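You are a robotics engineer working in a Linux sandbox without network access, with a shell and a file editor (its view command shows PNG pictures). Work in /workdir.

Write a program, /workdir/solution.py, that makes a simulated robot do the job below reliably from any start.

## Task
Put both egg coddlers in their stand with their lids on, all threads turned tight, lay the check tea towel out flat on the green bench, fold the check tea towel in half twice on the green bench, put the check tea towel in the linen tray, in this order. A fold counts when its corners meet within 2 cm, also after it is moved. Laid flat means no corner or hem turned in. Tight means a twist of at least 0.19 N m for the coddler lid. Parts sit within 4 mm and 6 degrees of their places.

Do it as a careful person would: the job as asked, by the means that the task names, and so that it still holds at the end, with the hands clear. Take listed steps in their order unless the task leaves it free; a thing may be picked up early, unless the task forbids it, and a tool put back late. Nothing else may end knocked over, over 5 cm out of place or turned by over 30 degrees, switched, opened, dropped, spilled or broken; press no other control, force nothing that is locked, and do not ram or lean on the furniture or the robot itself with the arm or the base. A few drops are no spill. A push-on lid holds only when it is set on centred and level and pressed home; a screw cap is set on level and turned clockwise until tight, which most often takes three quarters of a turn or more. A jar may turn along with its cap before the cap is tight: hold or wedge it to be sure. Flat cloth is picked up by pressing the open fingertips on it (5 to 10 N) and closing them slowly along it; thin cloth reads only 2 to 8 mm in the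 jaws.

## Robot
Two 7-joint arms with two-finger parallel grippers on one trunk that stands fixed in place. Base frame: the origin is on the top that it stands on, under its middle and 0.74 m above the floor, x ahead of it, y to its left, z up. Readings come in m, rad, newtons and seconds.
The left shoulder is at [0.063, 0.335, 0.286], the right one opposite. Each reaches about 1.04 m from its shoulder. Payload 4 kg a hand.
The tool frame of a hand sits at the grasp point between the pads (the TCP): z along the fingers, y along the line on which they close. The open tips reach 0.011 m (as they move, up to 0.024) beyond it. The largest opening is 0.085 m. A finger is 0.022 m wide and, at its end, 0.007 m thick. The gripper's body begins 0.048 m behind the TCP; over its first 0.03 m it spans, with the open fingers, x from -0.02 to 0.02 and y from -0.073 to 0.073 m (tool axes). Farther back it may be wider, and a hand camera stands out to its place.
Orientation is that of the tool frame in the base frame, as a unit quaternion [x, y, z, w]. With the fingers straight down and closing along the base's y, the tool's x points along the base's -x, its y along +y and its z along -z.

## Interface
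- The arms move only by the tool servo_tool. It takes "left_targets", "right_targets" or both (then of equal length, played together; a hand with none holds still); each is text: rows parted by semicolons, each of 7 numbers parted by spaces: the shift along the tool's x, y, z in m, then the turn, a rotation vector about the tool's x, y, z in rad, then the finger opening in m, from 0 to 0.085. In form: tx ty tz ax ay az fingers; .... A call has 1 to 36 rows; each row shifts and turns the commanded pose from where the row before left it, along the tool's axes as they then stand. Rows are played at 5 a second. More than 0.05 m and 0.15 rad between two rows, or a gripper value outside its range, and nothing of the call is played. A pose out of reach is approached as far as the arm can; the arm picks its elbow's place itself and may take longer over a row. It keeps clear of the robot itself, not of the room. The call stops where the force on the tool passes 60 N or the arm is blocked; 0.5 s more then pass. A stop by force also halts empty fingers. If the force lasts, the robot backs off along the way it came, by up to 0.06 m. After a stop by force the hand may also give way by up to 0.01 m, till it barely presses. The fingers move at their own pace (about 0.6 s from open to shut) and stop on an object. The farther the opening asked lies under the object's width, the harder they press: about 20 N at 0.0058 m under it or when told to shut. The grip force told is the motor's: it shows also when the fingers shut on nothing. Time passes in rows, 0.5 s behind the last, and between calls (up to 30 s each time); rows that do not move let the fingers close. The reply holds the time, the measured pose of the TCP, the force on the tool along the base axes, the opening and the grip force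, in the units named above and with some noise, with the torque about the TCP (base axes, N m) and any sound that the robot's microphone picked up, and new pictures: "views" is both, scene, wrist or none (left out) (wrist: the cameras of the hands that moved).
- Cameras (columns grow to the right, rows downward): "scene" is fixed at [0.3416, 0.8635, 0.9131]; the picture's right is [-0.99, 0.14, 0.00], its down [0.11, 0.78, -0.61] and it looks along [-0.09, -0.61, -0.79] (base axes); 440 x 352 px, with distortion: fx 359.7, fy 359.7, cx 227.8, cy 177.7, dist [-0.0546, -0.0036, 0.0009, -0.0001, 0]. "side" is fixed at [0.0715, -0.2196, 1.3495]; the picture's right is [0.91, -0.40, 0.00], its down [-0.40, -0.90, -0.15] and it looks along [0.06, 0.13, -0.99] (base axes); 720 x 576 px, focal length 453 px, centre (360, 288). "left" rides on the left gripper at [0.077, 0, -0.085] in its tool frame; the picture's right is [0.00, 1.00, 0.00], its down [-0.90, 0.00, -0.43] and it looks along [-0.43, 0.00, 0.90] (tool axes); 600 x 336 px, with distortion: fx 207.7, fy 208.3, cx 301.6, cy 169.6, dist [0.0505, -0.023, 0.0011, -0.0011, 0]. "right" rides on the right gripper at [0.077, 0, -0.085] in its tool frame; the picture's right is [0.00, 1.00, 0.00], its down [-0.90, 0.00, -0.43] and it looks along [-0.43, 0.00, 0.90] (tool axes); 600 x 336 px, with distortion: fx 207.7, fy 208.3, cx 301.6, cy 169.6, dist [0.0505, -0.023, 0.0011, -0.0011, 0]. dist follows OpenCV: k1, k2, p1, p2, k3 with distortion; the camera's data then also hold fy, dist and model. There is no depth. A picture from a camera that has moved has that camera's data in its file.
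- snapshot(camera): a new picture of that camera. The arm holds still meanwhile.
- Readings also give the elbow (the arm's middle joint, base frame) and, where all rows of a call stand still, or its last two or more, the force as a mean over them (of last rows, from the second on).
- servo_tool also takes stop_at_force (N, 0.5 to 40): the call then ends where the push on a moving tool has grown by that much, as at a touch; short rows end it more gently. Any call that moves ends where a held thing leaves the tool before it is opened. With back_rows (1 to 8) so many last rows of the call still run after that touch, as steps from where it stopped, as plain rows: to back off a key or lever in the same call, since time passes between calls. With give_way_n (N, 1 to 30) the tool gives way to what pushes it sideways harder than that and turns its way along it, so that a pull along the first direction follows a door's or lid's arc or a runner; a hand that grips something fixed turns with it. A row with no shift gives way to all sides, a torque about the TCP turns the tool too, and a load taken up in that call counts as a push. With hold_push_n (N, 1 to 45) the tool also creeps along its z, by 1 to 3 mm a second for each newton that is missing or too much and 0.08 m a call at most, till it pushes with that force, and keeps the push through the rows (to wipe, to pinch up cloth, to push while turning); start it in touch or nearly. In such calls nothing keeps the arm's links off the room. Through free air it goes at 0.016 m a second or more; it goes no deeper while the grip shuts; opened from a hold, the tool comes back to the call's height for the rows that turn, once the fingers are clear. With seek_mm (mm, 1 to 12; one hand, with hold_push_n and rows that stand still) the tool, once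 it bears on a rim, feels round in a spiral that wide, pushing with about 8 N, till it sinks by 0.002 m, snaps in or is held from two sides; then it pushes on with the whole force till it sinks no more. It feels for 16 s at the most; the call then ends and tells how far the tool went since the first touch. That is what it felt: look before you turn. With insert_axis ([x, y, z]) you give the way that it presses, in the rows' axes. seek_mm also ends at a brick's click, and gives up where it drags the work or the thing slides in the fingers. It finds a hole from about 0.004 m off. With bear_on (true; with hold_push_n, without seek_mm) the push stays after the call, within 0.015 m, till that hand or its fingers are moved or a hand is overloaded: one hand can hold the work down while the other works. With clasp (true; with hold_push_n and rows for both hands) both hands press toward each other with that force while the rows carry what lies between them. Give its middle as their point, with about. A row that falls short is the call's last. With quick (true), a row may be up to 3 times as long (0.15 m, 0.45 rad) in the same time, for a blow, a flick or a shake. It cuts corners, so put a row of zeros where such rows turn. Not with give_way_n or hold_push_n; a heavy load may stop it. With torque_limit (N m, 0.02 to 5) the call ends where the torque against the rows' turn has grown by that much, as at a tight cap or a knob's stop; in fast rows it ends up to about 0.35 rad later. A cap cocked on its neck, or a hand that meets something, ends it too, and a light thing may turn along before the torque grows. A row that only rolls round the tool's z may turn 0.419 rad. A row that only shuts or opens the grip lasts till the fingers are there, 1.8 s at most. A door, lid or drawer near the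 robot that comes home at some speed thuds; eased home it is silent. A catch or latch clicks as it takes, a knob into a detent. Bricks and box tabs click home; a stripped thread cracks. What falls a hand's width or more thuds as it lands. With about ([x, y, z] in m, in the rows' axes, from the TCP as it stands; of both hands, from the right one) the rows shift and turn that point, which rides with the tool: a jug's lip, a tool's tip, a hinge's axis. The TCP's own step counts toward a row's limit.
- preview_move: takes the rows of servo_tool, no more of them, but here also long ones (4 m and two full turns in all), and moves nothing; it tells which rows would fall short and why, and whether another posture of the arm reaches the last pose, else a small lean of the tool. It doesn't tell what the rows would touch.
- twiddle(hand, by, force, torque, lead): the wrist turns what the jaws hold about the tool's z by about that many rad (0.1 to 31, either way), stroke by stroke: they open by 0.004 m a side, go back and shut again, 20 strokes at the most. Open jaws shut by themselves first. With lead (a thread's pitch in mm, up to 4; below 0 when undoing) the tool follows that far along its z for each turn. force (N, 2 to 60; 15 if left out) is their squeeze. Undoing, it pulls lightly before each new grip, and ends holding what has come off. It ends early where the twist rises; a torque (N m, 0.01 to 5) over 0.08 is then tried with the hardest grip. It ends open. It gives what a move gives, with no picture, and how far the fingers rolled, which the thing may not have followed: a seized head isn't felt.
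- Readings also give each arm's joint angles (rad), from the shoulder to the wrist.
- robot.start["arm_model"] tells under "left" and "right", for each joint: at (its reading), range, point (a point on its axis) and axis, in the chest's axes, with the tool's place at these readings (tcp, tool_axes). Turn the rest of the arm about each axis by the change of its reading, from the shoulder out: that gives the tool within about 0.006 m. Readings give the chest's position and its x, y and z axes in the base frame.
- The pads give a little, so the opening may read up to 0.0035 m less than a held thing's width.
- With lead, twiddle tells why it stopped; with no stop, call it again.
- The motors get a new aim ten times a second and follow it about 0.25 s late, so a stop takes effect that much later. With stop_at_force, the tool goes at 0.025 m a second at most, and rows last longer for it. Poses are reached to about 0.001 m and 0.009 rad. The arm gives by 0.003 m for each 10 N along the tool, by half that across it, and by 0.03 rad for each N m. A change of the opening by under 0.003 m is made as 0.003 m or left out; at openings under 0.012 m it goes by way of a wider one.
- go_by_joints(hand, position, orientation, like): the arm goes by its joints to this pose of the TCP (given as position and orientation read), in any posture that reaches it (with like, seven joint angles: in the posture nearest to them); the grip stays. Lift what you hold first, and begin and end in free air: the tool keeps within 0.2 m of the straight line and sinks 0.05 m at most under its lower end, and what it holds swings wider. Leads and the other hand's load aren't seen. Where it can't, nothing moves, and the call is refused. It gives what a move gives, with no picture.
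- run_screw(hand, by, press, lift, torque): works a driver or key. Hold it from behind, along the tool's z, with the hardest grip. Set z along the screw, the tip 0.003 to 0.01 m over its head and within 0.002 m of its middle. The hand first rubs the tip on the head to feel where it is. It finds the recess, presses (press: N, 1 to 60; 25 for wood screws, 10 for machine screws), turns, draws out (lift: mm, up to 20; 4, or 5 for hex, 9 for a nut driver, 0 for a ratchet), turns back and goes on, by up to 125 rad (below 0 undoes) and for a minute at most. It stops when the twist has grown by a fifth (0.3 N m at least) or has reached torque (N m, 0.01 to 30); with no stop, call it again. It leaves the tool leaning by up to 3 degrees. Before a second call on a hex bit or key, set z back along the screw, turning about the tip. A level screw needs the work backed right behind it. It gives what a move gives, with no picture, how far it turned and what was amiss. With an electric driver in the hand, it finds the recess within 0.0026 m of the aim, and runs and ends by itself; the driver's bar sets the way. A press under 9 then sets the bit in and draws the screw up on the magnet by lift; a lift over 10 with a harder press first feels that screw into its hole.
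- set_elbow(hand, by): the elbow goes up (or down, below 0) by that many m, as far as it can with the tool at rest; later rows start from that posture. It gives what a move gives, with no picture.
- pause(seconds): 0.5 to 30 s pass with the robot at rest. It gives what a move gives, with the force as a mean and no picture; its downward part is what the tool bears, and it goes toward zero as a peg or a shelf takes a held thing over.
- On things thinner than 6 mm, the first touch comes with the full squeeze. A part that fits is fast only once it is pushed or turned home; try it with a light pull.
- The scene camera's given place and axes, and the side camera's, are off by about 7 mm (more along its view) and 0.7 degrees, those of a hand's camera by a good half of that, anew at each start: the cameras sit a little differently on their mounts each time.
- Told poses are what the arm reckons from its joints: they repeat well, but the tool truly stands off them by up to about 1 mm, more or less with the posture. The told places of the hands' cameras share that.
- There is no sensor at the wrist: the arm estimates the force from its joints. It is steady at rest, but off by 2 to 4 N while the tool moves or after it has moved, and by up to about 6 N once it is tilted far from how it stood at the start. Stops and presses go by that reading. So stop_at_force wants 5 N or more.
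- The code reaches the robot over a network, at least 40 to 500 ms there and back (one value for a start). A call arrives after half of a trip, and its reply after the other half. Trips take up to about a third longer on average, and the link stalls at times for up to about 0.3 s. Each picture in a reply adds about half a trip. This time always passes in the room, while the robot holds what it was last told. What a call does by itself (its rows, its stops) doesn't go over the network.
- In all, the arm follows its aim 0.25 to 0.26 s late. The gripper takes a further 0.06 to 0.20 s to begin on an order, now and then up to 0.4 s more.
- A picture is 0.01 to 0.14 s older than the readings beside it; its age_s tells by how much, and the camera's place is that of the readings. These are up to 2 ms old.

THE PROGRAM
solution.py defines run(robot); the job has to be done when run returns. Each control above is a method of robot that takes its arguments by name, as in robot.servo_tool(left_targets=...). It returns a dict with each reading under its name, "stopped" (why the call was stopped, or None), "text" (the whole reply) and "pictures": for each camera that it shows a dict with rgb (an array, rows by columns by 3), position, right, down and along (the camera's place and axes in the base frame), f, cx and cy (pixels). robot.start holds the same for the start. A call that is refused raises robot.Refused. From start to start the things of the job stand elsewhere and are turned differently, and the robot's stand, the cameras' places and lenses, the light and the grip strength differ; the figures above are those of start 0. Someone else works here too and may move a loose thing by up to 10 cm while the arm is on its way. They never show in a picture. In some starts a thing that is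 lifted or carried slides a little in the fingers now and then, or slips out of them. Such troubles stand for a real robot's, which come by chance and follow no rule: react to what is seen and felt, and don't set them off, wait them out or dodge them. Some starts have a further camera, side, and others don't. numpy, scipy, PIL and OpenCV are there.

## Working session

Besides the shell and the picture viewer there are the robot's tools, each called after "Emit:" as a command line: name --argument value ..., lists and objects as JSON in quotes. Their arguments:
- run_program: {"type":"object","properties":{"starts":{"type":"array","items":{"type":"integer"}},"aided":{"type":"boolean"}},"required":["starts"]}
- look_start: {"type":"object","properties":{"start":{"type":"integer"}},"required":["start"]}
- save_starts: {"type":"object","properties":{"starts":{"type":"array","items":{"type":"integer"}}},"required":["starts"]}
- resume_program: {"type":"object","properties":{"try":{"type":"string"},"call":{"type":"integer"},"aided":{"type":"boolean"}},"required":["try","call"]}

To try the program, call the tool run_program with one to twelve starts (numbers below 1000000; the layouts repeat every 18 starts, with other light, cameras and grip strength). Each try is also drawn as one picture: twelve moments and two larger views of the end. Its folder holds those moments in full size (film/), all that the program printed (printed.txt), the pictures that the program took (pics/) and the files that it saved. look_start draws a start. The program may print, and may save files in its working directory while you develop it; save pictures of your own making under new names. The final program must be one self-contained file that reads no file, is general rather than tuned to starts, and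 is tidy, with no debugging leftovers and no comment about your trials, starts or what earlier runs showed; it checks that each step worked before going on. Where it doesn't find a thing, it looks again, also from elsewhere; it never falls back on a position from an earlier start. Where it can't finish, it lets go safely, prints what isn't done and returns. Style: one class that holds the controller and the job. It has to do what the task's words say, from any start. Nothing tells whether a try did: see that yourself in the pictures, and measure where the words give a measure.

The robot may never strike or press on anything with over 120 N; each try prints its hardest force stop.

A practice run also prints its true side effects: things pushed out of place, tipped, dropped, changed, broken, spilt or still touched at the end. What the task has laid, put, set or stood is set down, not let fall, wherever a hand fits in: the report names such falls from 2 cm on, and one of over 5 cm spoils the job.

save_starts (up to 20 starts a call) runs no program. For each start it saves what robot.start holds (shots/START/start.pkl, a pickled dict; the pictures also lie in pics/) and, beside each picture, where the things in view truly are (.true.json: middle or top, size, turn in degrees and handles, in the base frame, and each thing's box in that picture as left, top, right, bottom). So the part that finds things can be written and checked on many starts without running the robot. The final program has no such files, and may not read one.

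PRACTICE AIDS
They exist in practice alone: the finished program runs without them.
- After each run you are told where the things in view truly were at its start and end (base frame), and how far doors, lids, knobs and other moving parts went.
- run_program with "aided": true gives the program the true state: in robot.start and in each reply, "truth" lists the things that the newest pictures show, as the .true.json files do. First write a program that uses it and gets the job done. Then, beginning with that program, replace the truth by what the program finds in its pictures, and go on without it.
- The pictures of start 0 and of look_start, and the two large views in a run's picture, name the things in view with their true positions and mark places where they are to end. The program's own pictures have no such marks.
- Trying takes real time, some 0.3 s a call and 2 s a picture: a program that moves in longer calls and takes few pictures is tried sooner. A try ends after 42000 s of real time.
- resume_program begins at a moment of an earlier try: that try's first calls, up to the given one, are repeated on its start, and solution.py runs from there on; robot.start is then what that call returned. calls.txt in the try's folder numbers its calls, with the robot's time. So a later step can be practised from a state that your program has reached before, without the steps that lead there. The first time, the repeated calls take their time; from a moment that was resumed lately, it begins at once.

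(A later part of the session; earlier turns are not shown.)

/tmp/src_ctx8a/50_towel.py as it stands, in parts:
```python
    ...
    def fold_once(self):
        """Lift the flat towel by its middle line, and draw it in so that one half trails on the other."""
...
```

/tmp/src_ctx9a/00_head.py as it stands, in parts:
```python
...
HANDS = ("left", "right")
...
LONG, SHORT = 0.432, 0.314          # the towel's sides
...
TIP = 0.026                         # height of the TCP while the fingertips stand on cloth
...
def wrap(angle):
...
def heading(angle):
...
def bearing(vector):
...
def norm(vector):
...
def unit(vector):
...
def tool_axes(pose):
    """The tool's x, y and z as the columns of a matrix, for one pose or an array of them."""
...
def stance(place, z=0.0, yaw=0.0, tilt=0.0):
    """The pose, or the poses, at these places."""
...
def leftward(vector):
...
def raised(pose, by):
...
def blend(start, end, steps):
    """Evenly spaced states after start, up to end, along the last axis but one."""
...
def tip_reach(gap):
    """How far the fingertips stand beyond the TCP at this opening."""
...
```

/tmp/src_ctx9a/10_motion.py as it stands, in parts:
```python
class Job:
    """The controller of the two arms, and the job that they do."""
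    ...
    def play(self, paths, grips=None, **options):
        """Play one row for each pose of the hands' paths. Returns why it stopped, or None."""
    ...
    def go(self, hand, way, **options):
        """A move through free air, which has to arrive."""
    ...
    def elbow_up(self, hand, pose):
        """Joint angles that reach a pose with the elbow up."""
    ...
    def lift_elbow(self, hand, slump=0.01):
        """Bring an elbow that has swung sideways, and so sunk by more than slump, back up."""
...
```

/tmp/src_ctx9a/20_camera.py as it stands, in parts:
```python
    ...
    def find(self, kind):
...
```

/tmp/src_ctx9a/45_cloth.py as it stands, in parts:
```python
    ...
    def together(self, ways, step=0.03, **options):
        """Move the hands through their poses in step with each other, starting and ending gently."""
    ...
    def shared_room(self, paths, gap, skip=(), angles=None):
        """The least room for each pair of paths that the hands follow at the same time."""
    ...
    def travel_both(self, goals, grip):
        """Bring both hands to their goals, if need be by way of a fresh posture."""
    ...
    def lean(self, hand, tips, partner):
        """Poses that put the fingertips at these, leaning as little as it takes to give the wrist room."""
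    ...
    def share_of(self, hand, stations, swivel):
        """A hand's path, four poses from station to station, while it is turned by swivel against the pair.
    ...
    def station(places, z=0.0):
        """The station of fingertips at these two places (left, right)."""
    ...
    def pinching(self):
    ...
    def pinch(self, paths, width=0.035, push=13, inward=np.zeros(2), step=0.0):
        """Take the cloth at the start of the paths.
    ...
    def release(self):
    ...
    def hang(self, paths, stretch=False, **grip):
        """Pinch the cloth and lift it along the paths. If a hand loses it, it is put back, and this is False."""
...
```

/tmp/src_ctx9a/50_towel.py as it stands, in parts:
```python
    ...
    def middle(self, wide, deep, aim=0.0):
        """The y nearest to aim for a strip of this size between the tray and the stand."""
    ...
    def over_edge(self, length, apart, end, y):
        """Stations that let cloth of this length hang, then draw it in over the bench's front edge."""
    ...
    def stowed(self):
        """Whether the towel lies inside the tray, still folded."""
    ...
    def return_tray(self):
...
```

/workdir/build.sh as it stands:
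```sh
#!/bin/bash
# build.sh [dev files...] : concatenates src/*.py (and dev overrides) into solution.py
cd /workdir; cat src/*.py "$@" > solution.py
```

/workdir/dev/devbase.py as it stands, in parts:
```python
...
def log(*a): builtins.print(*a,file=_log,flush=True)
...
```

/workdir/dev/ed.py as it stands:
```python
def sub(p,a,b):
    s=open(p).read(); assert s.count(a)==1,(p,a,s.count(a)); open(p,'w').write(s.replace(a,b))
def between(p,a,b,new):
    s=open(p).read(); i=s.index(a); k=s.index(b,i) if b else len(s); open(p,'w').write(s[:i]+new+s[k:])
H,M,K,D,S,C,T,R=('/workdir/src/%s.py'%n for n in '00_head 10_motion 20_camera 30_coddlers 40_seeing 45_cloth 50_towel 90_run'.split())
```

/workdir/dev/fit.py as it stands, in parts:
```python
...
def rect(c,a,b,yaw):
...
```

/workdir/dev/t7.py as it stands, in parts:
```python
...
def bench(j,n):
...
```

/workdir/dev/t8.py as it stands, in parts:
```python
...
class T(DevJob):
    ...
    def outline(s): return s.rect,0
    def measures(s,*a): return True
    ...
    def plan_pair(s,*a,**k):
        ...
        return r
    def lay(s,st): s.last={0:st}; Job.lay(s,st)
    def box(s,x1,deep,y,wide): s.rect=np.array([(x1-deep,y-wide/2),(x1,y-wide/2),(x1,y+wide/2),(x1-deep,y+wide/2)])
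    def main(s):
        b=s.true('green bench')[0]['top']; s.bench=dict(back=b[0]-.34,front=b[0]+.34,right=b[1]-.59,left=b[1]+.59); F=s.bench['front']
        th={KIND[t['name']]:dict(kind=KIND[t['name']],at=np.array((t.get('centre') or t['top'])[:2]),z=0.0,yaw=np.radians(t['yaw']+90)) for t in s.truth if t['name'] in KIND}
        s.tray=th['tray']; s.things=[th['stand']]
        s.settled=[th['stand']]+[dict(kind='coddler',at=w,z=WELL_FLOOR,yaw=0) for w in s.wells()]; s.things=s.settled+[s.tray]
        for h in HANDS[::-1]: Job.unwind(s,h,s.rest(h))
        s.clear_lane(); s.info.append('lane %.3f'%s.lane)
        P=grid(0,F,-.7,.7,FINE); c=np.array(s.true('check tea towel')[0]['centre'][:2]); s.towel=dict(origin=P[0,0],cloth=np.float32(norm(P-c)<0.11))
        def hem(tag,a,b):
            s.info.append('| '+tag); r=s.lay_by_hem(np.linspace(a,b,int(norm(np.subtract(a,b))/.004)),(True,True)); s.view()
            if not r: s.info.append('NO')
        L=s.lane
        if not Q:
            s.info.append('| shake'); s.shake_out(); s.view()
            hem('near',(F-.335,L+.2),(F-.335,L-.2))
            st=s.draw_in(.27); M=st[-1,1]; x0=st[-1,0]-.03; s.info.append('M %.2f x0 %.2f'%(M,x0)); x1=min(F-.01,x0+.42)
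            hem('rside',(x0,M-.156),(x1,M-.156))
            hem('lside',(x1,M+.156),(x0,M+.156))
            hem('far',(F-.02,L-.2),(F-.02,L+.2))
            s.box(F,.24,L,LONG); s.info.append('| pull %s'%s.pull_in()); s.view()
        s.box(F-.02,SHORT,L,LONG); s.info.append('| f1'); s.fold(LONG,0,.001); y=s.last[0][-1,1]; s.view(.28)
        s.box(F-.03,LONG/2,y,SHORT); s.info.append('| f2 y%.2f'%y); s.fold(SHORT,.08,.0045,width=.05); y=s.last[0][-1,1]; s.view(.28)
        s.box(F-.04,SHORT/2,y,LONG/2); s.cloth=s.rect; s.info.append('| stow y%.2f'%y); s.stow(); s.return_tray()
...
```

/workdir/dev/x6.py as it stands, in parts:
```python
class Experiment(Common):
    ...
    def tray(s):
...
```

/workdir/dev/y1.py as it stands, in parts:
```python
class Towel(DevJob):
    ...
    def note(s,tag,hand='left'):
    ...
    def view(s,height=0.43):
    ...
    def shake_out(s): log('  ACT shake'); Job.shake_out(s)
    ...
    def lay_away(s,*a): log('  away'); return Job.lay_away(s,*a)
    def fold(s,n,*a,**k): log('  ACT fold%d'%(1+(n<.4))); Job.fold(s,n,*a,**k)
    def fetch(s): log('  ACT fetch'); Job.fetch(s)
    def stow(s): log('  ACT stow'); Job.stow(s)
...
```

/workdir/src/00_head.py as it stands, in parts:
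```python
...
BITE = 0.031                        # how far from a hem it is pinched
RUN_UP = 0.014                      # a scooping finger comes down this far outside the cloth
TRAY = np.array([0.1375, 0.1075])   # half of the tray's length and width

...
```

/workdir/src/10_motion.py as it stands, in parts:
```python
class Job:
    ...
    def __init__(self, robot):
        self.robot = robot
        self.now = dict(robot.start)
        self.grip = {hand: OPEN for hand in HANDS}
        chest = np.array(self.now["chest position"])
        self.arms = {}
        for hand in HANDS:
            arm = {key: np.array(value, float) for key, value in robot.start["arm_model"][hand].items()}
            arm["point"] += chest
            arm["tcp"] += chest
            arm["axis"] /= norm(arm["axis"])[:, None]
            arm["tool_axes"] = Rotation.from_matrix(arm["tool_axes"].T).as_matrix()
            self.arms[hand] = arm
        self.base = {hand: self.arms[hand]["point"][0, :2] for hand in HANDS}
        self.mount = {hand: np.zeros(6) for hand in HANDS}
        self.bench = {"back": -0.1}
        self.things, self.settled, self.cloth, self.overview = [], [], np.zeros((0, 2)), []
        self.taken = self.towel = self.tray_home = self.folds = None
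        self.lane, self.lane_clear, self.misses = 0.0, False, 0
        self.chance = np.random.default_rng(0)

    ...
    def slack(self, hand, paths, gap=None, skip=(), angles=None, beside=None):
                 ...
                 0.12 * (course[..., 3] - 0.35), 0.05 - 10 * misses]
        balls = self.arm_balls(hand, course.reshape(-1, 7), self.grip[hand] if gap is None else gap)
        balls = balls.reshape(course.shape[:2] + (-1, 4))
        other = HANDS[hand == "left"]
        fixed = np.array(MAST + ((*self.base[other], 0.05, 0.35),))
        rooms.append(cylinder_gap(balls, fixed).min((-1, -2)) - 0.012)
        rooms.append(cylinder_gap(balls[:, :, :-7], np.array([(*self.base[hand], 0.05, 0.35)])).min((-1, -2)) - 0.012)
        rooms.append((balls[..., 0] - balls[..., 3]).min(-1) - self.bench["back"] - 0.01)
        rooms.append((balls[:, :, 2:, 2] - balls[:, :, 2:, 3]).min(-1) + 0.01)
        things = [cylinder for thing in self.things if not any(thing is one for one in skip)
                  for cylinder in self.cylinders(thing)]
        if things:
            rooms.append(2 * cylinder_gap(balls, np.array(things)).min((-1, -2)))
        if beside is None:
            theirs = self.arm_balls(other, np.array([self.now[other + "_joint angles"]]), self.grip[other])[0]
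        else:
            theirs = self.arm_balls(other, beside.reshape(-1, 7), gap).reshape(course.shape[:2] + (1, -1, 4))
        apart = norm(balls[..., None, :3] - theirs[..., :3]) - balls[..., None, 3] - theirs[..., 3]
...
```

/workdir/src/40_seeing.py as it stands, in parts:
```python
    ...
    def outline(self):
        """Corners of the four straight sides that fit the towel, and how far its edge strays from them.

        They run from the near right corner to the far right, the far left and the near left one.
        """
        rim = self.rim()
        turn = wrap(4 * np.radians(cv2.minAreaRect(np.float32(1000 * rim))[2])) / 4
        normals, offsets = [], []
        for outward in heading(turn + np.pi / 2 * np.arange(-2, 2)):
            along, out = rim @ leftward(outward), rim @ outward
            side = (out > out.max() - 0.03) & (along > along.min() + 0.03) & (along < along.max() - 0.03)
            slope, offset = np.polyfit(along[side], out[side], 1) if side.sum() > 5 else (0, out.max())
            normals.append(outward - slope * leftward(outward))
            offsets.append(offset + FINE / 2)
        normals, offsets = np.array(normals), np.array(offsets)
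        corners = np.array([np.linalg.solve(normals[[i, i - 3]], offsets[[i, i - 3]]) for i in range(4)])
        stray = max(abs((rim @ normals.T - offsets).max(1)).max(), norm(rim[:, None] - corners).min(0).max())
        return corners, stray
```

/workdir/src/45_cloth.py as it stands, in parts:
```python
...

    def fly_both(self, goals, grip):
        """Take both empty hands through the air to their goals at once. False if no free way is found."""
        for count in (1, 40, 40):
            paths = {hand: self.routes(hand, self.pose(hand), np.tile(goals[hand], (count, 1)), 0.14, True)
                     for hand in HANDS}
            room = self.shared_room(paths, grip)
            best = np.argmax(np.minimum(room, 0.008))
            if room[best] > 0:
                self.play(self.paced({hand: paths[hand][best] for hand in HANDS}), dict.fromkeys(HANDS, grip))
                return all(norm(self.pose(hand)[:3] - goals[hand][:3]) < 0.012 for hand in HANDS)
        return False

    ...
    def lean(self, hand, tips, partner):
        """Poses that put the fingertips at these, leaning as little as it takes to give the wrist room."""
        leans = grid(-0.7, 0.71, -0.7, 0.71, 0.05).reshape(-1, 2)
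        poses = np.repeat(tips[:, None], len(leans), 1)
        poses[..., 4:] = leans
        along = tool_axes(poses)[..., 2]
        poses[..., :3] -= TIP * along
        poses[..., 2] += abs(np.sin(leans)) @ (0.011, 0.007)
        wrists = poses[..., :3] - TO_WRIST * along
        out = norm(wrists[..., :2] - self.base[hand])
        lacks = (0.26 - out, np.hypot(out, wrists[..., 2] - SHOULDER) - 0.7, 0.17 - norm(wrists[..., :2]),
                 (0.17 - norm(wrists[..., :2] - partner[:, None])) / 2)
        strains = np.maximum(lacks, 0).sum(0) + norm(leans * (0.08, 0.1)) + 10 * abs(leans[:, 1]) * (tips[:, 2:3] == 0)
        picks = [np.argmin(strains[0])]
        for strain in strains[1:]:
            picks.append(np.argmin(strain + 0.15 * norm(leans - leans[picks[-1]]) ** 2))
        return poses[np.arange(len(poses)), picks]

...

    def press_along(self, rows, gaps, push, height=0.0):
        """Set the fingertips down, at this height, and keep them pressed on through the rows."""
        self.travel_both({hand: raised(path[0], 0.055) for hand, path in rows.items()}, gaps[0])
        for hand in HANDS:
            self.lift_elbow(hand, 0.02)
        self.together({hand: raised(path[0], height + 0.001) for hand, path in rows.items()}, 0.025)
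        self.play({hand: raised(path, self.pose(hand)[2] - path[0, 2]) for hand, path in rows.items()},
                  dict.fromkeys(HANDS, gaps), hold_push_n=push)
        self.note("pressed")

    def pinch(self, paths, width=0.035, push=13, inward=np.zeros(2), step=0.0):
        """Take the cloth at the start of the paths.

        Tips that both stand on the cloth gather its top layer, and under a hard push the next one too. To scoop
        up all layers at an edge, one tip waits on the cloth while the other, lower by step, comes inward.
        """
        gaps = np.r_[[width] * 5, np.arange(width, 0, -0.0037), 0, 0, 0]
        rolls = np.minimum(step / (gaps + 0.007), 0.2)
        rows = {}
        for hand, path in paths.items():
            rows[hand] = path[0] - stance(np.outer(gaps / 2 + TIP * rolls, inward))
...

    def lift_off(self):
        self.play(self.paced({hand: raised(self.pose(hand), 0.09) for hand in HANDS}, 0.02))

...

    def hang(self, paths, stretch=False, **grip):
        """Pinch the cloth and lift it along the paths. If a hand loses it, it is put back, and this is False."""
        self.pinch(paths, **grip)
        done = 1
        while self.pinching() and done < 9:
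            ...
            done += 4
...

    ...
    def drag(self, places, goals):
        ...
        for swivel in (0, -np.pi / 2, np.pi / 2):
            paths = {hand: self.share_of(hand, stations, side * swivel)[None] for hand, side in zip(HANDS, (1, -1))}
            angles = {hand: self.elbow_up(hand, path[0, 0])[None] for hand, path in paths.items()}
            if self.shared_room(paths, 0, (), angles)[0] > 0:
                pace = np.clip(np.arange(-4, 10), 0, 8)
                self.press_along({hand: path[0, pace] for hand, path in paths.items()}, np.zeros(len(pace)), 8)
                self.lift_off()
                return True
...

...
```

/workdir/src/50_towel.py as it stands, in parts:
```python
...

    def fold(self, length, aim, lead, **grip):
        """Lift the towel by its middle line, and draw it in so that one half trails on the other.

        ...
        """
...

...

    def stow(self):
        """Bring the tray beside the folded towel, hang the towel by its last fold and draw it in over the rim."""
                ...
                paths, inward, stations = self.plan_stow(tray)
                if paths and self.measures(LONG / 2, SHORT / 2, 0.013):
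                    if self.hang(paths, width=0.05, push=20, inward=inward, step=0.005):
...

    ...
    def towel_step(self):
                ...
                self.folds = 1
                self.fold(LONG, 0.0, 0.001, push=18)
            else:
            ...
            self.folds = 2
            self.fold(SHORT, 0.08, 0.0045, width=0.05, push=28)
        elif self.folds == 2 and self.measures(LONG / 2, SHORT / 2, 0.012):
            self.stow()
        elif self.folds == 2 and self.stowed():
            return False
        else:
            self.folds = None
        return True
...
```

```bash
cd /workdir; cat > /tmp/e.py <<'E'
exec(open('/workdir/dev/ed.py').read())
sub(H,'self.bench = {"back": -0.1}','self.bench = {"back": -0.1, "front": 0.7}')
sub(H,'''RUN_UP = 0.014                      # a scooping finger comes down this far outside the cloth
''','''SKEW, JUT = 0.31, 0.048             # folded once, it lies this much askew, a corner this far over the bench's edge
''')
sub(M,'''        rooms.append((balls[:, :, 2:, 2] - balls[:, :, 2:, 3]).min(-1) + 0.01)
''','''        aloft = np.maximum(balls[..., 2] + 0.01, balls[..., 0] - self.bench["front"]) - balls[..., 3]
        rooms.append(aloft[..., 2:].min(-1))
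''')
sub(S,'''        They run from the near right corner to the far right, the far left and the near left one.
        """
        rim = self.rim()
''','''        They run from the near right corner to the far right, the far left and the near left one.
        What juts over the bench's edge is not seen, but follows from the sides.
        """
        rim, edge = self.rim(), self.bench["front"] - 0.006
        rim = rim[rim[:, 0] < edge]
''')
sub(S,'''norm(rim[:, None] - corners).min(0).max())
        return corners, stray''','''*norm(rim[:, None] - corners[corners[:, 0] < edge]).min(0))
        return corners, stray''')
sub(C,'''        """Poses that put the fingertips at these, leaning as little as it takes to give the wrist room."""''','''        """Poses that put the fingertips at these, leaning no further than it takes to give the wrist room."""''')
sub(C,'poses[..., 4:] = leans','poses[..., 4:] += leans')
sub(C,'abs(np.sin(leans)) @','abs(np.sin(poses[..., 4:])) @')
sub(C,'''    def press_along(self, rows, gaps, push, height=0.0):
        """Set the fingertips down, at this height, and keep them pressed on through the rows."""
        self.travel_both({hand: raised(path[0], 0.055) for hand, path in rows.items()}, gaps[0])
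        for hand in HANDS:
            self.lift_elbow(hand, 0.02)
        self.together({hand: raised(path[0], height + 0.001) for hand, path in rows.items()}, 0.025)
''','''    def hover(self, paths, gap):
        """Bring the hands above the starts of their paths, with the elbows up."""
        self.travel_both({hand: raised(path[0], 0.06) for hand, path in paths.items()}, gap)
        for hand in HANDS:
            self.lift_elbow(hand, 0.02)

    def press_along(self, rows, gaps, push, height=0.0):
        """Set the fingertips down, at this height, and keep them pressed on through the rows."""
        self.together({hand: raised(path[0], np.array([0.04, height + 0.001])) for hand, path in rows.items()}, 0.025)
''')
sub(C,'gaps = np.r_[[width] * 5, np.arange(width, 0, -0.0037), 0, 0, 0]','gaps = np.r_[[width] * 4, np.linspace(width, 0, int(width / 0.0035) + 1), 0, 0]')
sub(C,'''    def lift_off(self):''','''    def nip(self, hand, pose, outward):
        """Take a corner that juts over the bench's edge by its faces: one finger goes under it and lifts it."""
        rows = np.array([(0.045, 0.02, 0.066), (0.044, -0.007, 0.066), (0.042, -0.036, 0.066), (0.02, -0.036, 0.066),
                         (0, -0.036, 0.066), (0, -0.024, 0.066), (0, -0.012, 0.066), (0, 0, 0.066)]
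                        + [(0, 0, gap) for gap in (0.055, 0.044, 0.033, 0.022, 0.011, 0, 0, 0)])
        gaps, axes = rows[:, 2], tool_axes(pose)
        path = pose + stance(np.outer(rows[:, 0], outward), rows[:, 1])
        path[:, :3] += np.outer(TIP - tip_reach(gaps), axes[:, 2]) - np.outer(gaps / 2, axes[:, 1])
        self.go(hand, path[0], grip=gaps[0], step=0.025)
        if self.play({hand: path[:8]}, stop_at_force=10):
            raise RuntimeError("a finger met the bench's edge")
        self.note("under")
        self.play({hand: path[8:]}, {hand: gaps[8:]})

    def lift_off(self):''')
sub(C,'''    def hang(self, paths, stretch=False, **grip):
        """Pinch the cloth and lift it along the paths. If a hand loses it, it is put back, and this is False."""
        self.pinch(paths, **grip)
''','''    def hang(self, paths, stretch=False, width=0.035, **grip):
        """Pinch the cloth and lift it along the paths. If a hand loses it, it is put back, and this is False."""
        self.hover(paths, width)
        self.pinch(paths, width, **grip)
''')
sub(C,'def pinch(self, paths, width=0.035, push=13','def pinch(self, paths, width, push=13')
sub(C,'''            paths = {hand: self.share_of(hand, stations, side * swivel)[None] for hand, side in zip(HANDS, (1, -1))}
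            angles = {hand: self.elbow_up(hand, path[0, 0])[None] for hand, path in paths.items()}
            if self.shared_room(paths, 0, (), angles)[0] > 0:
                pace = np.clip(np.arange(-4, 10), 0, 8)
                self.press_along({hand: path[0, pace] for hand, path in paths.items()}, np.zeros(len(pace)), 8)
''','''            paths = {hand: self.share_of(hand, stations, side * swivel) for hand, side in zip(HANDS, (1, -1))}
            if self.feasible(paths, 0):
                pace = np.clip(np.arange(-4, 10), 0, 8)
                self.hover(paths, 0)
                self.press_along({hand: path[pace] for hand, path in paths.items()}, np.zeros(len(pace)), 8)
''')
sub(C,'''    def fly_both(self''','''    def feasible(self, paths, gap, skip=()):
        """Whether the hands can follow these two paths together, starting with their elbows up."""
        angles = {hand: self.elbow_up(hand, path[0])[None] for hand, path in paths.items()}
        return self.shared_room({hand: path[None] for hand, path in paths.items()}, gap, skip, angles)[0] > 0

    def fly_both(self''')
between(T,'    def fold(self','    def stow(self','''    def fold_once(self):
        """Lift the towel by its middle line, and draw it in askew so that one half trails on the other."""
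        corners = self.outline()[0]
        ends = (corners[[0, 1]] + corners[[3, 2]]) / 2
        along = unit(ends[1] - ends[0])
        places = ends + np.outer((1, -1), (0.02 + 0.004 * self.misses) * along)
        end = self.bench["front"] + JUT - SHORT / 2 * np.sin(SKEW) - (LONG / 2 - 0.021) * np.cos(SKEW)
        stations = self.over_edge(LONG / 2, norm(places[1] - places[0]), end, self.middle(0.42, 0.28, -0.02) - 0.026)
        stations[:, 1] += (stations[:, 0] - end) * np.tan(SKEW)
        stations[:, 3] = SKEW * np.clip(np.arange(len(stations)) / 2 - 0.5, 0, 1)
        for order in (-1, 1) if ends[0, 1] > -0.02 else (1, -1):
            if paths := self.plan_pair(places[::order] + order * 0.001 * leftward(along), [leftward(along)] * 2, stations):
                if self.hang(paths, push=18):
                    self.lay(stations)
                return
        self.shake_out()

    def plan_turn_over(self, corners):
        """Paths on which the hands take the towel's right side over to its left one, like a page."""
        along = unit(corners[1] - corners[0] + corners[2] - corners[3])
        inward = leftward(along)
        arc = np.array([(0, 0), (0.04, 0.025), (0.2, 0.065), (0.5, 0.085), (0.8, 0.055), (0.97, 0.025), (1, 0.011)])
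        tips = {}
        for hand, (start, end), aside, bite, rolls in (
                ("left", corners[[0, 3]], 0.021, 0.028, (0, 0.1, 0.1, 0, -0.2, -0.3, -0.3)),
                ("right", corners[[1, 2]], -0.011, 0.024, (0.87, 0.8, 0.6, 0.2, -0.1, -0.3, -0.3))):
            start, end = start + aside * along + bite * inward, end + aside * along - bite * inward
            way = stance(start + arc[:, :1] * (end - start), arc[:, 1], bearing(along))
            way[:, 5] = rolls
            tips[hand] = np.vstack([way[0], blend(way[:-1], way[1:], 2).reshape(-1, 6)])
        paths = {hand: self.lean(hand, tips[hand], tips[other][:, :2]) for hand, other in (HANDS, HANDS[::-1])}
        return paths if self.feasible(paths, 0.03, self.find("tray")) else None, inward

    def fold_again(self):
        """Take both layers at the jutting corner and at the first fold, and turn the right half over the left."""
        corners = self.outline()[0]
        paths, inward = self.plan_turn_over(corners)
        self.note("sides: jut %.4f skew %.3f" % (corners[1, 0] - self.bench["front"], bearing(inward) - np.pi / 2))
        if not paths:
            raise RuntimeError("the towel's corners are out of reach")
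        self.hover(paths, 0.042)
        self.nip("right", paths["right"][0], -inward)
        self.pinch({"left": paths["left"]}, 0.042, 13, inward, 0.003)
        if self.pinching():
            self.together({hand: path[1:] for hand, path in paths.items()})
            self.note("turned over")
        self.release()

    def plan_stow(self, tray):
        """Grips on the towel's last fold, the way into the cloth there, and the stations over the tray's rim."""
        ends = self.outline()[0][:2]
        along = unit(ends[1] - ends[0])
        inward = leftward(along)
        places = ends + np.outer((1, -1), (0.021 + 0.004 * self.misses) * along) + 0.038 * inward
        across = heading(wrap(2 * tray["yaw"]) / 2 + np.pi / 2)
        pair = tray["at"] + np.outer((1, -1), leftward(across)) * norm(places[0] - places[1]) / 2
        stations = np.array([self.station(pair + aside * across, z) for aside, z in (
            (0.15, 0.15), (0.135, 0.135), (0.09, 0.1), (0.03, 0.06), (-0.03, 0.035), (-0.055, 0.025), (-0.055, 0.014))])
        return self.plan_pair(places, [inward] * 2, stations, (*self.find("tray"), tray), (0, 0.02, 0.13)), inward, stations

''')
sub(T,'if paths and self.measures(LONG / 2, SHORT / 2, 0.013):','if paths and self.measures(SHORT / 2, LONG / 2, 0.013):')
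sub(T,'self.fold(LONG, 0.0, 0.001, push=18)','self.fold_once()')
sub(T,'self.fold(SHORT, 0.08, 0.0045, width=0.05, push=28)','self.fold_again()')
sub(T,'elif self.folds == 2 and self.measures(LONG / 2, SHORT / 2, 0.012):\n            self.stow()\n        elif self.folds == 2 and self.stowed():\n            return False',
      'elif self.folds == 2 and self.stowed():\n            return False\n        elif self.folds == 2 and self.measures(SHORT / 2, LONG / 2, 0.012):\n            self.stow()')
Y='/workdir/dev/y1.py'
sub(Y,"    def fold(s,n,*a,**k): log('  ACT fold%d'%(1+(n<.4))); Job.fold(s,n,*a,**k)\n","    def fold_once(s): log('  ACT fold1'); Job.fold_once(s)\n    def fold_again(s): log('  ACT fold2'); Job.fold_again(s)\n")
Y='/workdir/dev/t8.py'
between(Y,"        s.box(F-.02,SHORT,L,LONG); s.info.append('| f1')","V='-v'","""        s.box(F-.02,SHORT,L,LONG); s.info.append('| f1'); s.fold_once(); st=s.last[0][-1]; s.view(.28)
        a=heading(st[3]); i=leftward(a); m=st[:2]+.195*a
        s.rect=np.array([m-.216*a-.157*i,m-.157*i,m+.157*i,m-.216*a+.157*i]); s.info.append('| f2 y%.2f'%m[1]); s.fold_again(); s.view(.28)
        s.rect[:2]+=.157*i; s.cloth=s.rect; s.info.append('| stow'); s.stow(); s.return_tray()
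""")
sub(Y,"    def lay(s,st)","""    def feasible(s,paths,*a):
        r=Job.feasible(s,paths,*a); s.info.append('%s %s %s'%(WHY[-2][1],WHY[-1][1],[p[[0,-1],4:].round(2).tolist() for p in paths.values()])); return r
    def lay(s,st)""")
E
python3 /tmp/e.py; ./build.sh dev/devbase.py; time python3 dev/t8.py -q 2>&1 | cut -c1-330
```

```text
0 ok sim 199 cpu 4 lane 0.000 | f1 24 | f2 y0.00 20 X U U | stow y0.08 19 tray(0.39,-0.16 t0.00) 19 X U U tray(0.34,-0.41 t0.00)
1 ok sim 166 cpu 3 tray(0.38,-0.49 t0.00) lane -0.105 | f1 10 | f2 y-0.06 20 | stow y0.00 19 tray(0.36,-0.24 t0.00) 19 tray(0.28,-0.39 t0.00)
2 ok sim 190 cpu 4 tray(0.38,-0.38 t0.00) lane 0.000 | f1 23 | f2 y0.00 20 X U U | stow y0.08 19 tray(0.36,-0.16 t0.00) 19 tray(0.29,-0.33 t0.00)
3 ok sim 173 cpu 3 tray(0.38,-0.50 t0.00) lane -0.120 | f1 10 | f2 y-0.06 20 | stow y0.08 19 tray(0.36,-0.16 t0.00) 19 tray(0.34,-0.37 t0.00)
4 ok sim 176 cpu 3 tray(0.38,-0.49 t0.00) lane -0.105 | f1 23 | f2 y0.00 20 | stow y0.08 19 tray(0.36,-0.16 t0.00) 19 tray(0.34,-0.41 t0.00)
5 ok sim 216 cpu 4 tray(0.42,-0.53 t0.00) lane -0.175 | f1 24 | f2 y0.00 20 X U U | stow y0.08 19 tray(0.39,-0.16 t0.00) 19 X U U tray(0.40,-0.30 t0.00)
6 ok sim 193 cpu 4 tray(0.42,-0.52 t0.00) lane -0.140 | f1 22 | f2 y-0.09 20 X U U | stow y-0.04 9 tray(0.39,-0.28 t0.00) 9 tray(0.39,-0.39 t0.00)
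7 ok sim 182 cpu 4 lane 0.000 | f1 24 | f2 y0.00 20 X U U | stow y0.08 19 tray(0.39,-0.16 t0.00) 19 tray(0.30,-0.43 t0.00)
8 ok sim 193 cpu 4 tray(0.42,-0.41 t0.00) lane -0.025 | f1 24 | f2 y0.00 20 X U U | stow y0.08 19 tray(0.39,-0.16 t0.00) 19 tray(0.31,-0.27 t0.00)
9 ok sim 192 cpu 4 tray(0.42,-0.40 t0.00) lane -0.015 | f1 24 | f2 y0.00 20 X U U | stow y0.08 19 tray(0.39,-0.17 t0.00) 19 tray(0.38,-0.29 t0.00)
10 ok sim 200 cpu 5 lane 0.000 | f1 24 | f2 y0.00 20 X U U | stow y0.08 19 tray(0.39,-0.16 t0.00) 19 X U U tray(0.30,-0.41 t0.00)
11 ok sim 193 cpu 4 tray(0.42,-0.38 t0.00) lane 0.000 | f1 24 | f2 y0.00 20 X U U | stow y0.08 19 tray(0.39,-0.16 t0.00) 19 tray(0.37,-0.27 t0.00)
12 ok sim 174 cpu 4 tray(0.38,-0.46 t0.00) lane -0.080 | f1 19 | f2 y-0.02 20 | stow y0.08 19 tray(0.36,-0.16 t0.00) 19 tray(0.34,-0.34 t0.00)
13 ok sim 194 cpu 4 tray(0.42,-0.50 t0.00) lane -0.120 | f1 24 | f2 y-0.07 20 X U U | stow y0.01 13 tray(0.39,-0.24 t0.00) 13 tray(0.35,-0.33 t0.00)
14 ok sim 163 cpu 4 tray(0.33,-0.32 t0.00) lane 0.035 | f1 10/0.05,0.05 | f2 y-0.00 19 | stow y0.08 19 tray(0.33,-0.16 t0.00) 19 tray(0.24,-0.10 t0.00)
15 ok sim 195 cpu 4 tray(0.42,-0.45 t0.00) lane -0.065 | f1 24 | f2 y0.00 20 X U U | stow y0.08 19 tray(0.39,-0.16 t0.00) 19 tray(0.29,-0.41 t0.00)
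16 ok sim 160 cpu 3 tray(0.33,-0.32 t0.00) lane 0.035 | f1 10/0.05,0.05 | f2 y-0.00 19 | stow y0.08 19 tray(0.33,-0.16 t0.00) 19 tray(0.29,-0.18 t0.00)
17 ok sim 181 cpu 4 tray(0.38,-0.56 t0.00) lane -0.210 | f1 14 | f2 y0.00 20 | stow y0.08 19 tray(0.36,-0.16 t0.00) 19 tray(0.30,-0.41 t0.00)Traceback (most recent call last):
  File "/tmp/e.py", line 2, in <module>
    sub(H,'self.bench = {"back": -0.1}','self.bench = {"back": -0.1, "front": 0.7}')
    ~~~^^^^^^^^^^^^^^^^^^^^^^^^^^^^^^^^^^^^^^^^^^^^^^^^^^^^^^^^^^^^^^^^^^^^^^^^^^^^^
  File "<string>", line 2, in sub
AssertionError: ('/workdir/src/00_head.py', 'self.bench = {"back": -0.1}', 0)

real	1m9.843s
user	1m8.766s
sys	0m0.838s
```

```bash
cd /workdir; ls; ls src dev; wc -l src/*; cat /tmp/e.py
```

```text
build.sh
dev
pics
runs
shots
show_starts.py
solution.py
src
start0
tile.py
view
dev:
base.py
bz.sh
cam.py
crop.py
data.py
devbase.py
e1.py
e2.py
e3.py
e4.py
e5.py
e6.py
e7.py
ed.py
fake.py
fit.py
kin0.py
layouts.py
mk.py
model.py
off.py
old40.txt
old40b.txt
rc.py
rep.sh
show.sh
states.py
t1.py
t4.py
t6.py
t7.py
t8.py
top.py
tops.py
v1.py
x1.py
x2.py
x3.py
x4.py
x5.py
x6.py
x7.py
x8.py
x9.py
xc.py
y1.py
y2.py
y3.py
z1.py
z2.py
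z3.py
z4.py
z5.py
zz.py

src:
00_head.py
10_motion.py
20_camera.py
30_coddlers.py
40_seeing.py
45_cloth.py
50_towel.py
90_run.py
  159 src/00_head.py
  259 src/10_motion.py
  317 src/20_camera.py
  274 src/30_coddlers.py
   83 src/40_seeing.py
  216 src/45_cloth.py
  308 src/50_towel.py
   21 src/90_run.py
 1637 total
exec(open('/workdir/dev/ed.py').read())
sub(H,'self.bench = {"back": -0.1}','self.bench = {"back": -0.1, "front": 0.7}')
sub(H,'''RUN_UP = 0.014                      # a scooping finger comes down this far outside the cloth
''','''SKEW, JUT = 0.31, 0.048             # folded once, it lies this much askew, a corner this far over the bench's edge
''')
sub(M,'''        rooms.append((balls[:, :, 2:, 2] - balls[:, :, 2:, 3]).min(-1) + 0.01)
''','''        aloft = np.maximum(balls[..., 2] + 0.01, balls[..., 0] - self.bench["front"]) - balls[..., 3]
        rooms.append(aloft[..., 2:].min(-1))
''')
sub(S,'''        They run from the near right corner to the far right, the far left and the near left one.
        """
        rim = self.rim()
''','''        They run from the near right corner to the far right, the far left and the near left one.
        What juts over the bench's edge is not seen, but follows from the sides.
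        """
        rim, edge = self.rim(), self.bench["front"] - 0.006
        rim = rim[rim[:, 0] < edge]
''')
sub(S,'''norm(rim[:, None] - corners).min(0).max())
        return corners, stray''','''*norm(rim[:, None] - corners[corners[:, 0] < edge]).min(0))
        return corners, stray''')
sub(C,'''        """Poses that put the fingertips at these, leaning as little as it takes to give the wrist room."""''','''        """Poses that put the fingertips at these, leaning no further than it takes to give the wrist room."""''')
sub(C,'poses[..., 4:] = leans','poses[..., 4:] += leans')
sub(C,'abs(np.sin(leans)) @','abs(np.sin(poses[..., 4:])) @')
sub(C,'''    def press_along(self, rows, gaps, push, height=0.0):
        """Set the fingertips down, at this height, and keep them pressed on through the rows."""
        self.travel_both({hand: raised(path[0], 0.055) for hand, path in rows.items()}, gaps[0])
        for hand in HANDS:
            self.lift_elbow(hand, 0.02)
        self.together({hand: raised(path[0], height + 0.001) for hand, path in rows.items()}, 0.025)
''','''    def hover(self, paths, gap):
        """Bring the hands above the starts of their paths, with the elbows up."""
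        self.travel_both({hand: raised(path[0], 0.06) for hand, path in paths.items()}, gap)
        for hand in HANDS:
            self.lift_elbow(hand, 0.02)

    def press_along(self, rows, gaps, push, height=0.0):
        """Set the fingertips down, at this height, and keep them pressed on through the rows."""
        self.together({hand: raised(path[0], np.array([0.04, height + 0.001])) for hand, path in rows.items()}, 0.025)
''')
sub(C,'gaps = np.r_[[width] * 5, np.arange(width, 0, -0.0037), 0, 0, 0]','gaps = np.r_[[width] * 4, np.linspace(width, 0, int(width / 0.0035) + 1), 0, 0]')
sub(C,'''    def lift_off(self):''','''    def nip(self, hand, pose, outward):
        """Take a corner that juts over the bench's edge by its faces: one finger goes under it and lifts it."""
        rows = np.array([(0.045, 0.02, 0.066), (0.044, -0.007, 0.066), (0.042, -0.036, 0.066), (0.02, -0.036, 0.066),
                         (0, -0.036, 0.066), (0, -0.024, 0.066), (0, -0.012, 0.066), (0, 0, 0.066)]
                        + [(0, 0, gap) for gap in (0.055, 0.044, 0.033, 0.022, 0.011, 0, 0, 0)])
        gaps, axes = rows[:, 2], tool_axes(pose)
        path = pose + stance(np.outer(rows[:, 0], outward), rows[:, 1])
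        path[:, :3] += np.outer(TIP - tip_reach(gaps), axes[:, 2]) - np.outer(gaps / 2, axes[:, 1])
        self.go(hand, path[0], grip=gaps[0], step=0.025)
        if self.play({hand: path[:8]}, stop_at_force=10):
            raise RuntimeError("a finger met the bench's edge")
        self.note("under")
        self.play({hand: path[8:]}, {hand: gaps[8:]})

    def lift_off(self):''')
sub(C,'''    def hang(self, paths, stretch=False, **grip):
        """Pinch the cloth and lift it along the paths. If a hand loses it, it is put back, and this is False."""
        self.pinch(paths, **grip)
''','''    def hang(self, paths, stretch=False, width=0.035, **grip):
        """Pinch the cloth and lift it along the paths. If a hand loses it, it is put back, and this is False."""
        self.hover(paths, width)
        self.pinch(paths, width, **grip)
''')
sub(C,'def pinch(self, paths, width=0.035, push=13','def pinch(self, paths, width, push=13')
sub(C,'''            paths = {hand: self.share_of(hand, stations, side * swivel)[None] for hand, side in zip(HANDS, (1, -1))}
            angles = {hand: self.elbow_up(hand, path[0, 0])[None] for hand, path in paths.items()}
            if self.shared_room(paths, 0, (), angles)[0] > 0:
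                pace = np.clip(np.arange(-4, 10), 0, 8)
                self.press_along({hand: path[0, pace] for hand, path in paths.items()}, np.zeros(len(pace)), 8)
''','''            paths = {hand: self.share_of(hand, stations, side * swivel) for hand, side in zip(HANDS, (1, -1))}
            if self.feasible(paths, 0):
                pace = np.clip(np.arange(-4, 10), 0, 8)
                self.hover(paths, 0)
                self.press_along({hand: path[pace] for hand, path in paths.items()}, np.zeros(len(pace)), 8)
''')
sub(C,'''    def fly_both(self''','''    def feasible(self, paths, gap, skip=()):
        """Whether the hands can follow these two paths together, starting with their elbows up."""
        angles = {hand: self.elbow_up(hand, path[0])[None] for hand, path in paths.items()}
        return self.shared_room({hand: path[None] for hand, path in paths.items()}, gap, skip, angles)[0] > 0

    def fly_both(self''')
between(T,'    def fold(self','    def stow(self','''    def fold_once(self):
        """Lift the towel by its middle line, and draw it in askew so that one half trails on the other."""
        corners = self.outline()[0]
        ends = (corners[[0, 1]] + corners[[3, 2]]) / 2
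        along = unit(ends[1] - ends[0])
        places = ends + np.outer((1, -1), (0.02 + 0.004 * self.misses) * along)
        end = self.bench["front"] + JUT - SHORT / 2 * np.sin(SKEW) - (LONG / 2 - 0.021) * np.cos(SKEW)
        stations = self.over_edge(LONG / 2, norm(places[1] - places[0]), end, self.middle(0.42, 0.28, -0.02) - 0.026)
        stations[:, 1] += (stations[:, 0] - end) * np.tan(SKEW)
        stations[:, 3] = SKEW * np.clip(np.arange(len(stations)) / 2 - 0.5, 0, 1)
        for order in (-1, 1) if ends[0, 1] > -0.02 else (1, -1):
            if paths := self.plan_pair(places[::order] + order * 0.001 * leftward(along), [leftward(along)] * 2, stations):
                if self.hang(paths, push=18):
                    self.lay(stations)
                return
        self.shake_out()

    def plan_turn_over(self, corners):
        """Paths on which the hands take the towel's right side over to its left one, like a page."""
        along = unit(corners[1] - corners[0] + corners[2] - corners[3])
        inward = leftward(along)
        arc = np.array([(0, 0), (0.04, 0.025), (0.2, 0.065), (0.5, 0.085), (0.8, 0.055), (0.97, 0.025), (1, 0.011)])
        tips = {}
        for hand, (start, end), aside, bite, rolls in (
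                ("left", corners[[0, 3]], 0.021, 0.028, (0, 0.1, 0.1, 0, -0.2, -0.3, -0.3)),
                ("right", corners[[1, 2]], -0.011, 0.024, (0.87, 0.8, 0.6, 0.2, -0.1, -0.3, -0.3))):
            start, end = start + aside * along + bite * inward, end + aside * along - bite * inward
            way = stance(start + arc[:, :1] * (end - start), arc[:, 1], bearing(along))
            way[:, 5] = rolls
            tips[hand] = np.vstack([way[0], blend(way[:-1], way[1:], 2).reshape(-1, 6)])
        paths = {hand: self.lean(hand, tips[hand], tips[other][:, :2]) for hand, other in (HANDS, HANDS[::-1])}
        return paths if self.feasible(paths, 0.03, self.find("tray")) else None, inward

    def fold_again(self):
        """Take both layers at the jutting corner and at the first fold, and turn the right half over the left."""
        corners = self.outline()[0]
        paths, inward = self.plan_turn_over(corners)
        self.note("sides: jut %.4f skew %.3f" % (corners[1, 0] - self.bench["front"], bearing(inward) - np.pi / 2))
        if not paths:
            raise RuntimeError("the towel's corners are out of reach")
        self.hover(paths, 0.042)
        self.nip("right", paths["right"][0], -inward)
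        self.pinch({"left": paths["left"]}, 0.042, 13, inward, 0.003)
        if self.pinching():
            self.together({hand: path[1:] for hand, path in paths.items()})
            self.note("turned over")
        self.release()

    def plan_stow(self, tray):
        """Grips on the towel's last fold, the way into the cloth there, and the stations over the tray's rim."""
        ends = self.outline()[0][:2]
        along = unit(ends[1] - ends[0])
        inward = leftward(along)
        places = ends + np.outer((1, -1), (0.021 + 0.004 * self.misses) * along) + 0.038 * inward
        across = heading(wrap(2 * tray["yaw"]) / 2 + np.pi / 2)
        pair = tray["at"] + np.outer((1, -1), leftward(across)) * norm(places[0] - places[1]) / 2
        stations = np.array([self.station(pair + aside * across, z) for aside, z in (
            (0.15, 0.15), (0.135, 0.135), (0.09, 0.1), (0.03, 0.06), (-0.03, 0.035), (-0.055, 0.025), (-0.055, 0.014))])
        return self.plan_pair(places, [inward] * 2, stations, (*self.find("tray"), tray), (0, 0.02, 0.13)), inward, stations

''')
sub(T,'if paths and self.measures(LONG / 2, SHORT / 2, 0.013):','if paths and self.measures(SHORT / 2, LONG / 2, 0.013):')
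sub(T,'self.fold(LONG, 0.0, 0.001, push=18)','self.fold_once()')
sub(T,'self.fold(SHORT, 0.08, 0.0045, width=0.05, push=28)','self.fold_again()')
sub(T,'elif self.folds == 2 and self.measures(LONG / 2, SHORT / 2, 0.012):\n            self.stow()\n        elif self.folds == 2 and self.stowed():\n            return False',
      'elif self.folds == 2 and self.stowed():\n            return False\n        elif self.folds == 2 and self.measures(SHORT / 2, LONG / 2, 0.012):\n            self.stow()')
Y='/workdir/dev/y1.py'
sub(Y,"    def fold(s,n,*a,**k): log('  ACT fold%d'%(1+(n<.4))); Job.fold(s,n,*a,**k)\n","    def fold_once(s): log('  ACT fold1'); Job.fold_once(s)\n    def fold_again(s): log('  ACT fold2'); Job.fold_again(s)\n")
Y='/workdir/dev/t8.py'
between(Y,"        s.box(F-.02,SHORT,L,LONG); s.info.append('| f1')","V='-v'","""        s.box(F-.02,SHORT,L,LONG); s.info.append('| f1'); s.fold_once(); st=s.last[0][-1]; s.view(.28)
        a=heading(st[3]); i=leftward(a); m=st[:2]+.195*a
        s.rect=np.array([m-.216*a-.157*i,m-.157*i,m+.157*i,m-.216*a+.157*i]); s.info.append('| f2 y%.2f'%m[1]); s.fold_again(); s.view(.28)
        s.rect[:2]+=.157*i; s.cloth=s.rect; s.info.append('| stow'); s.stow(); s.return_tray()
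""")
sub(Y,"    def lay(s,st)","""    def feasible(s,paths,*a):
        r=Job.feasible(s,paths,*a); s.info.append('%s %s %s'%(WHY[-2][1],WHY[-1][1],[p[[0,-1],4:].round(2).tolist() for p in paths.values()])); return r
    def lay(s,st)""")
```

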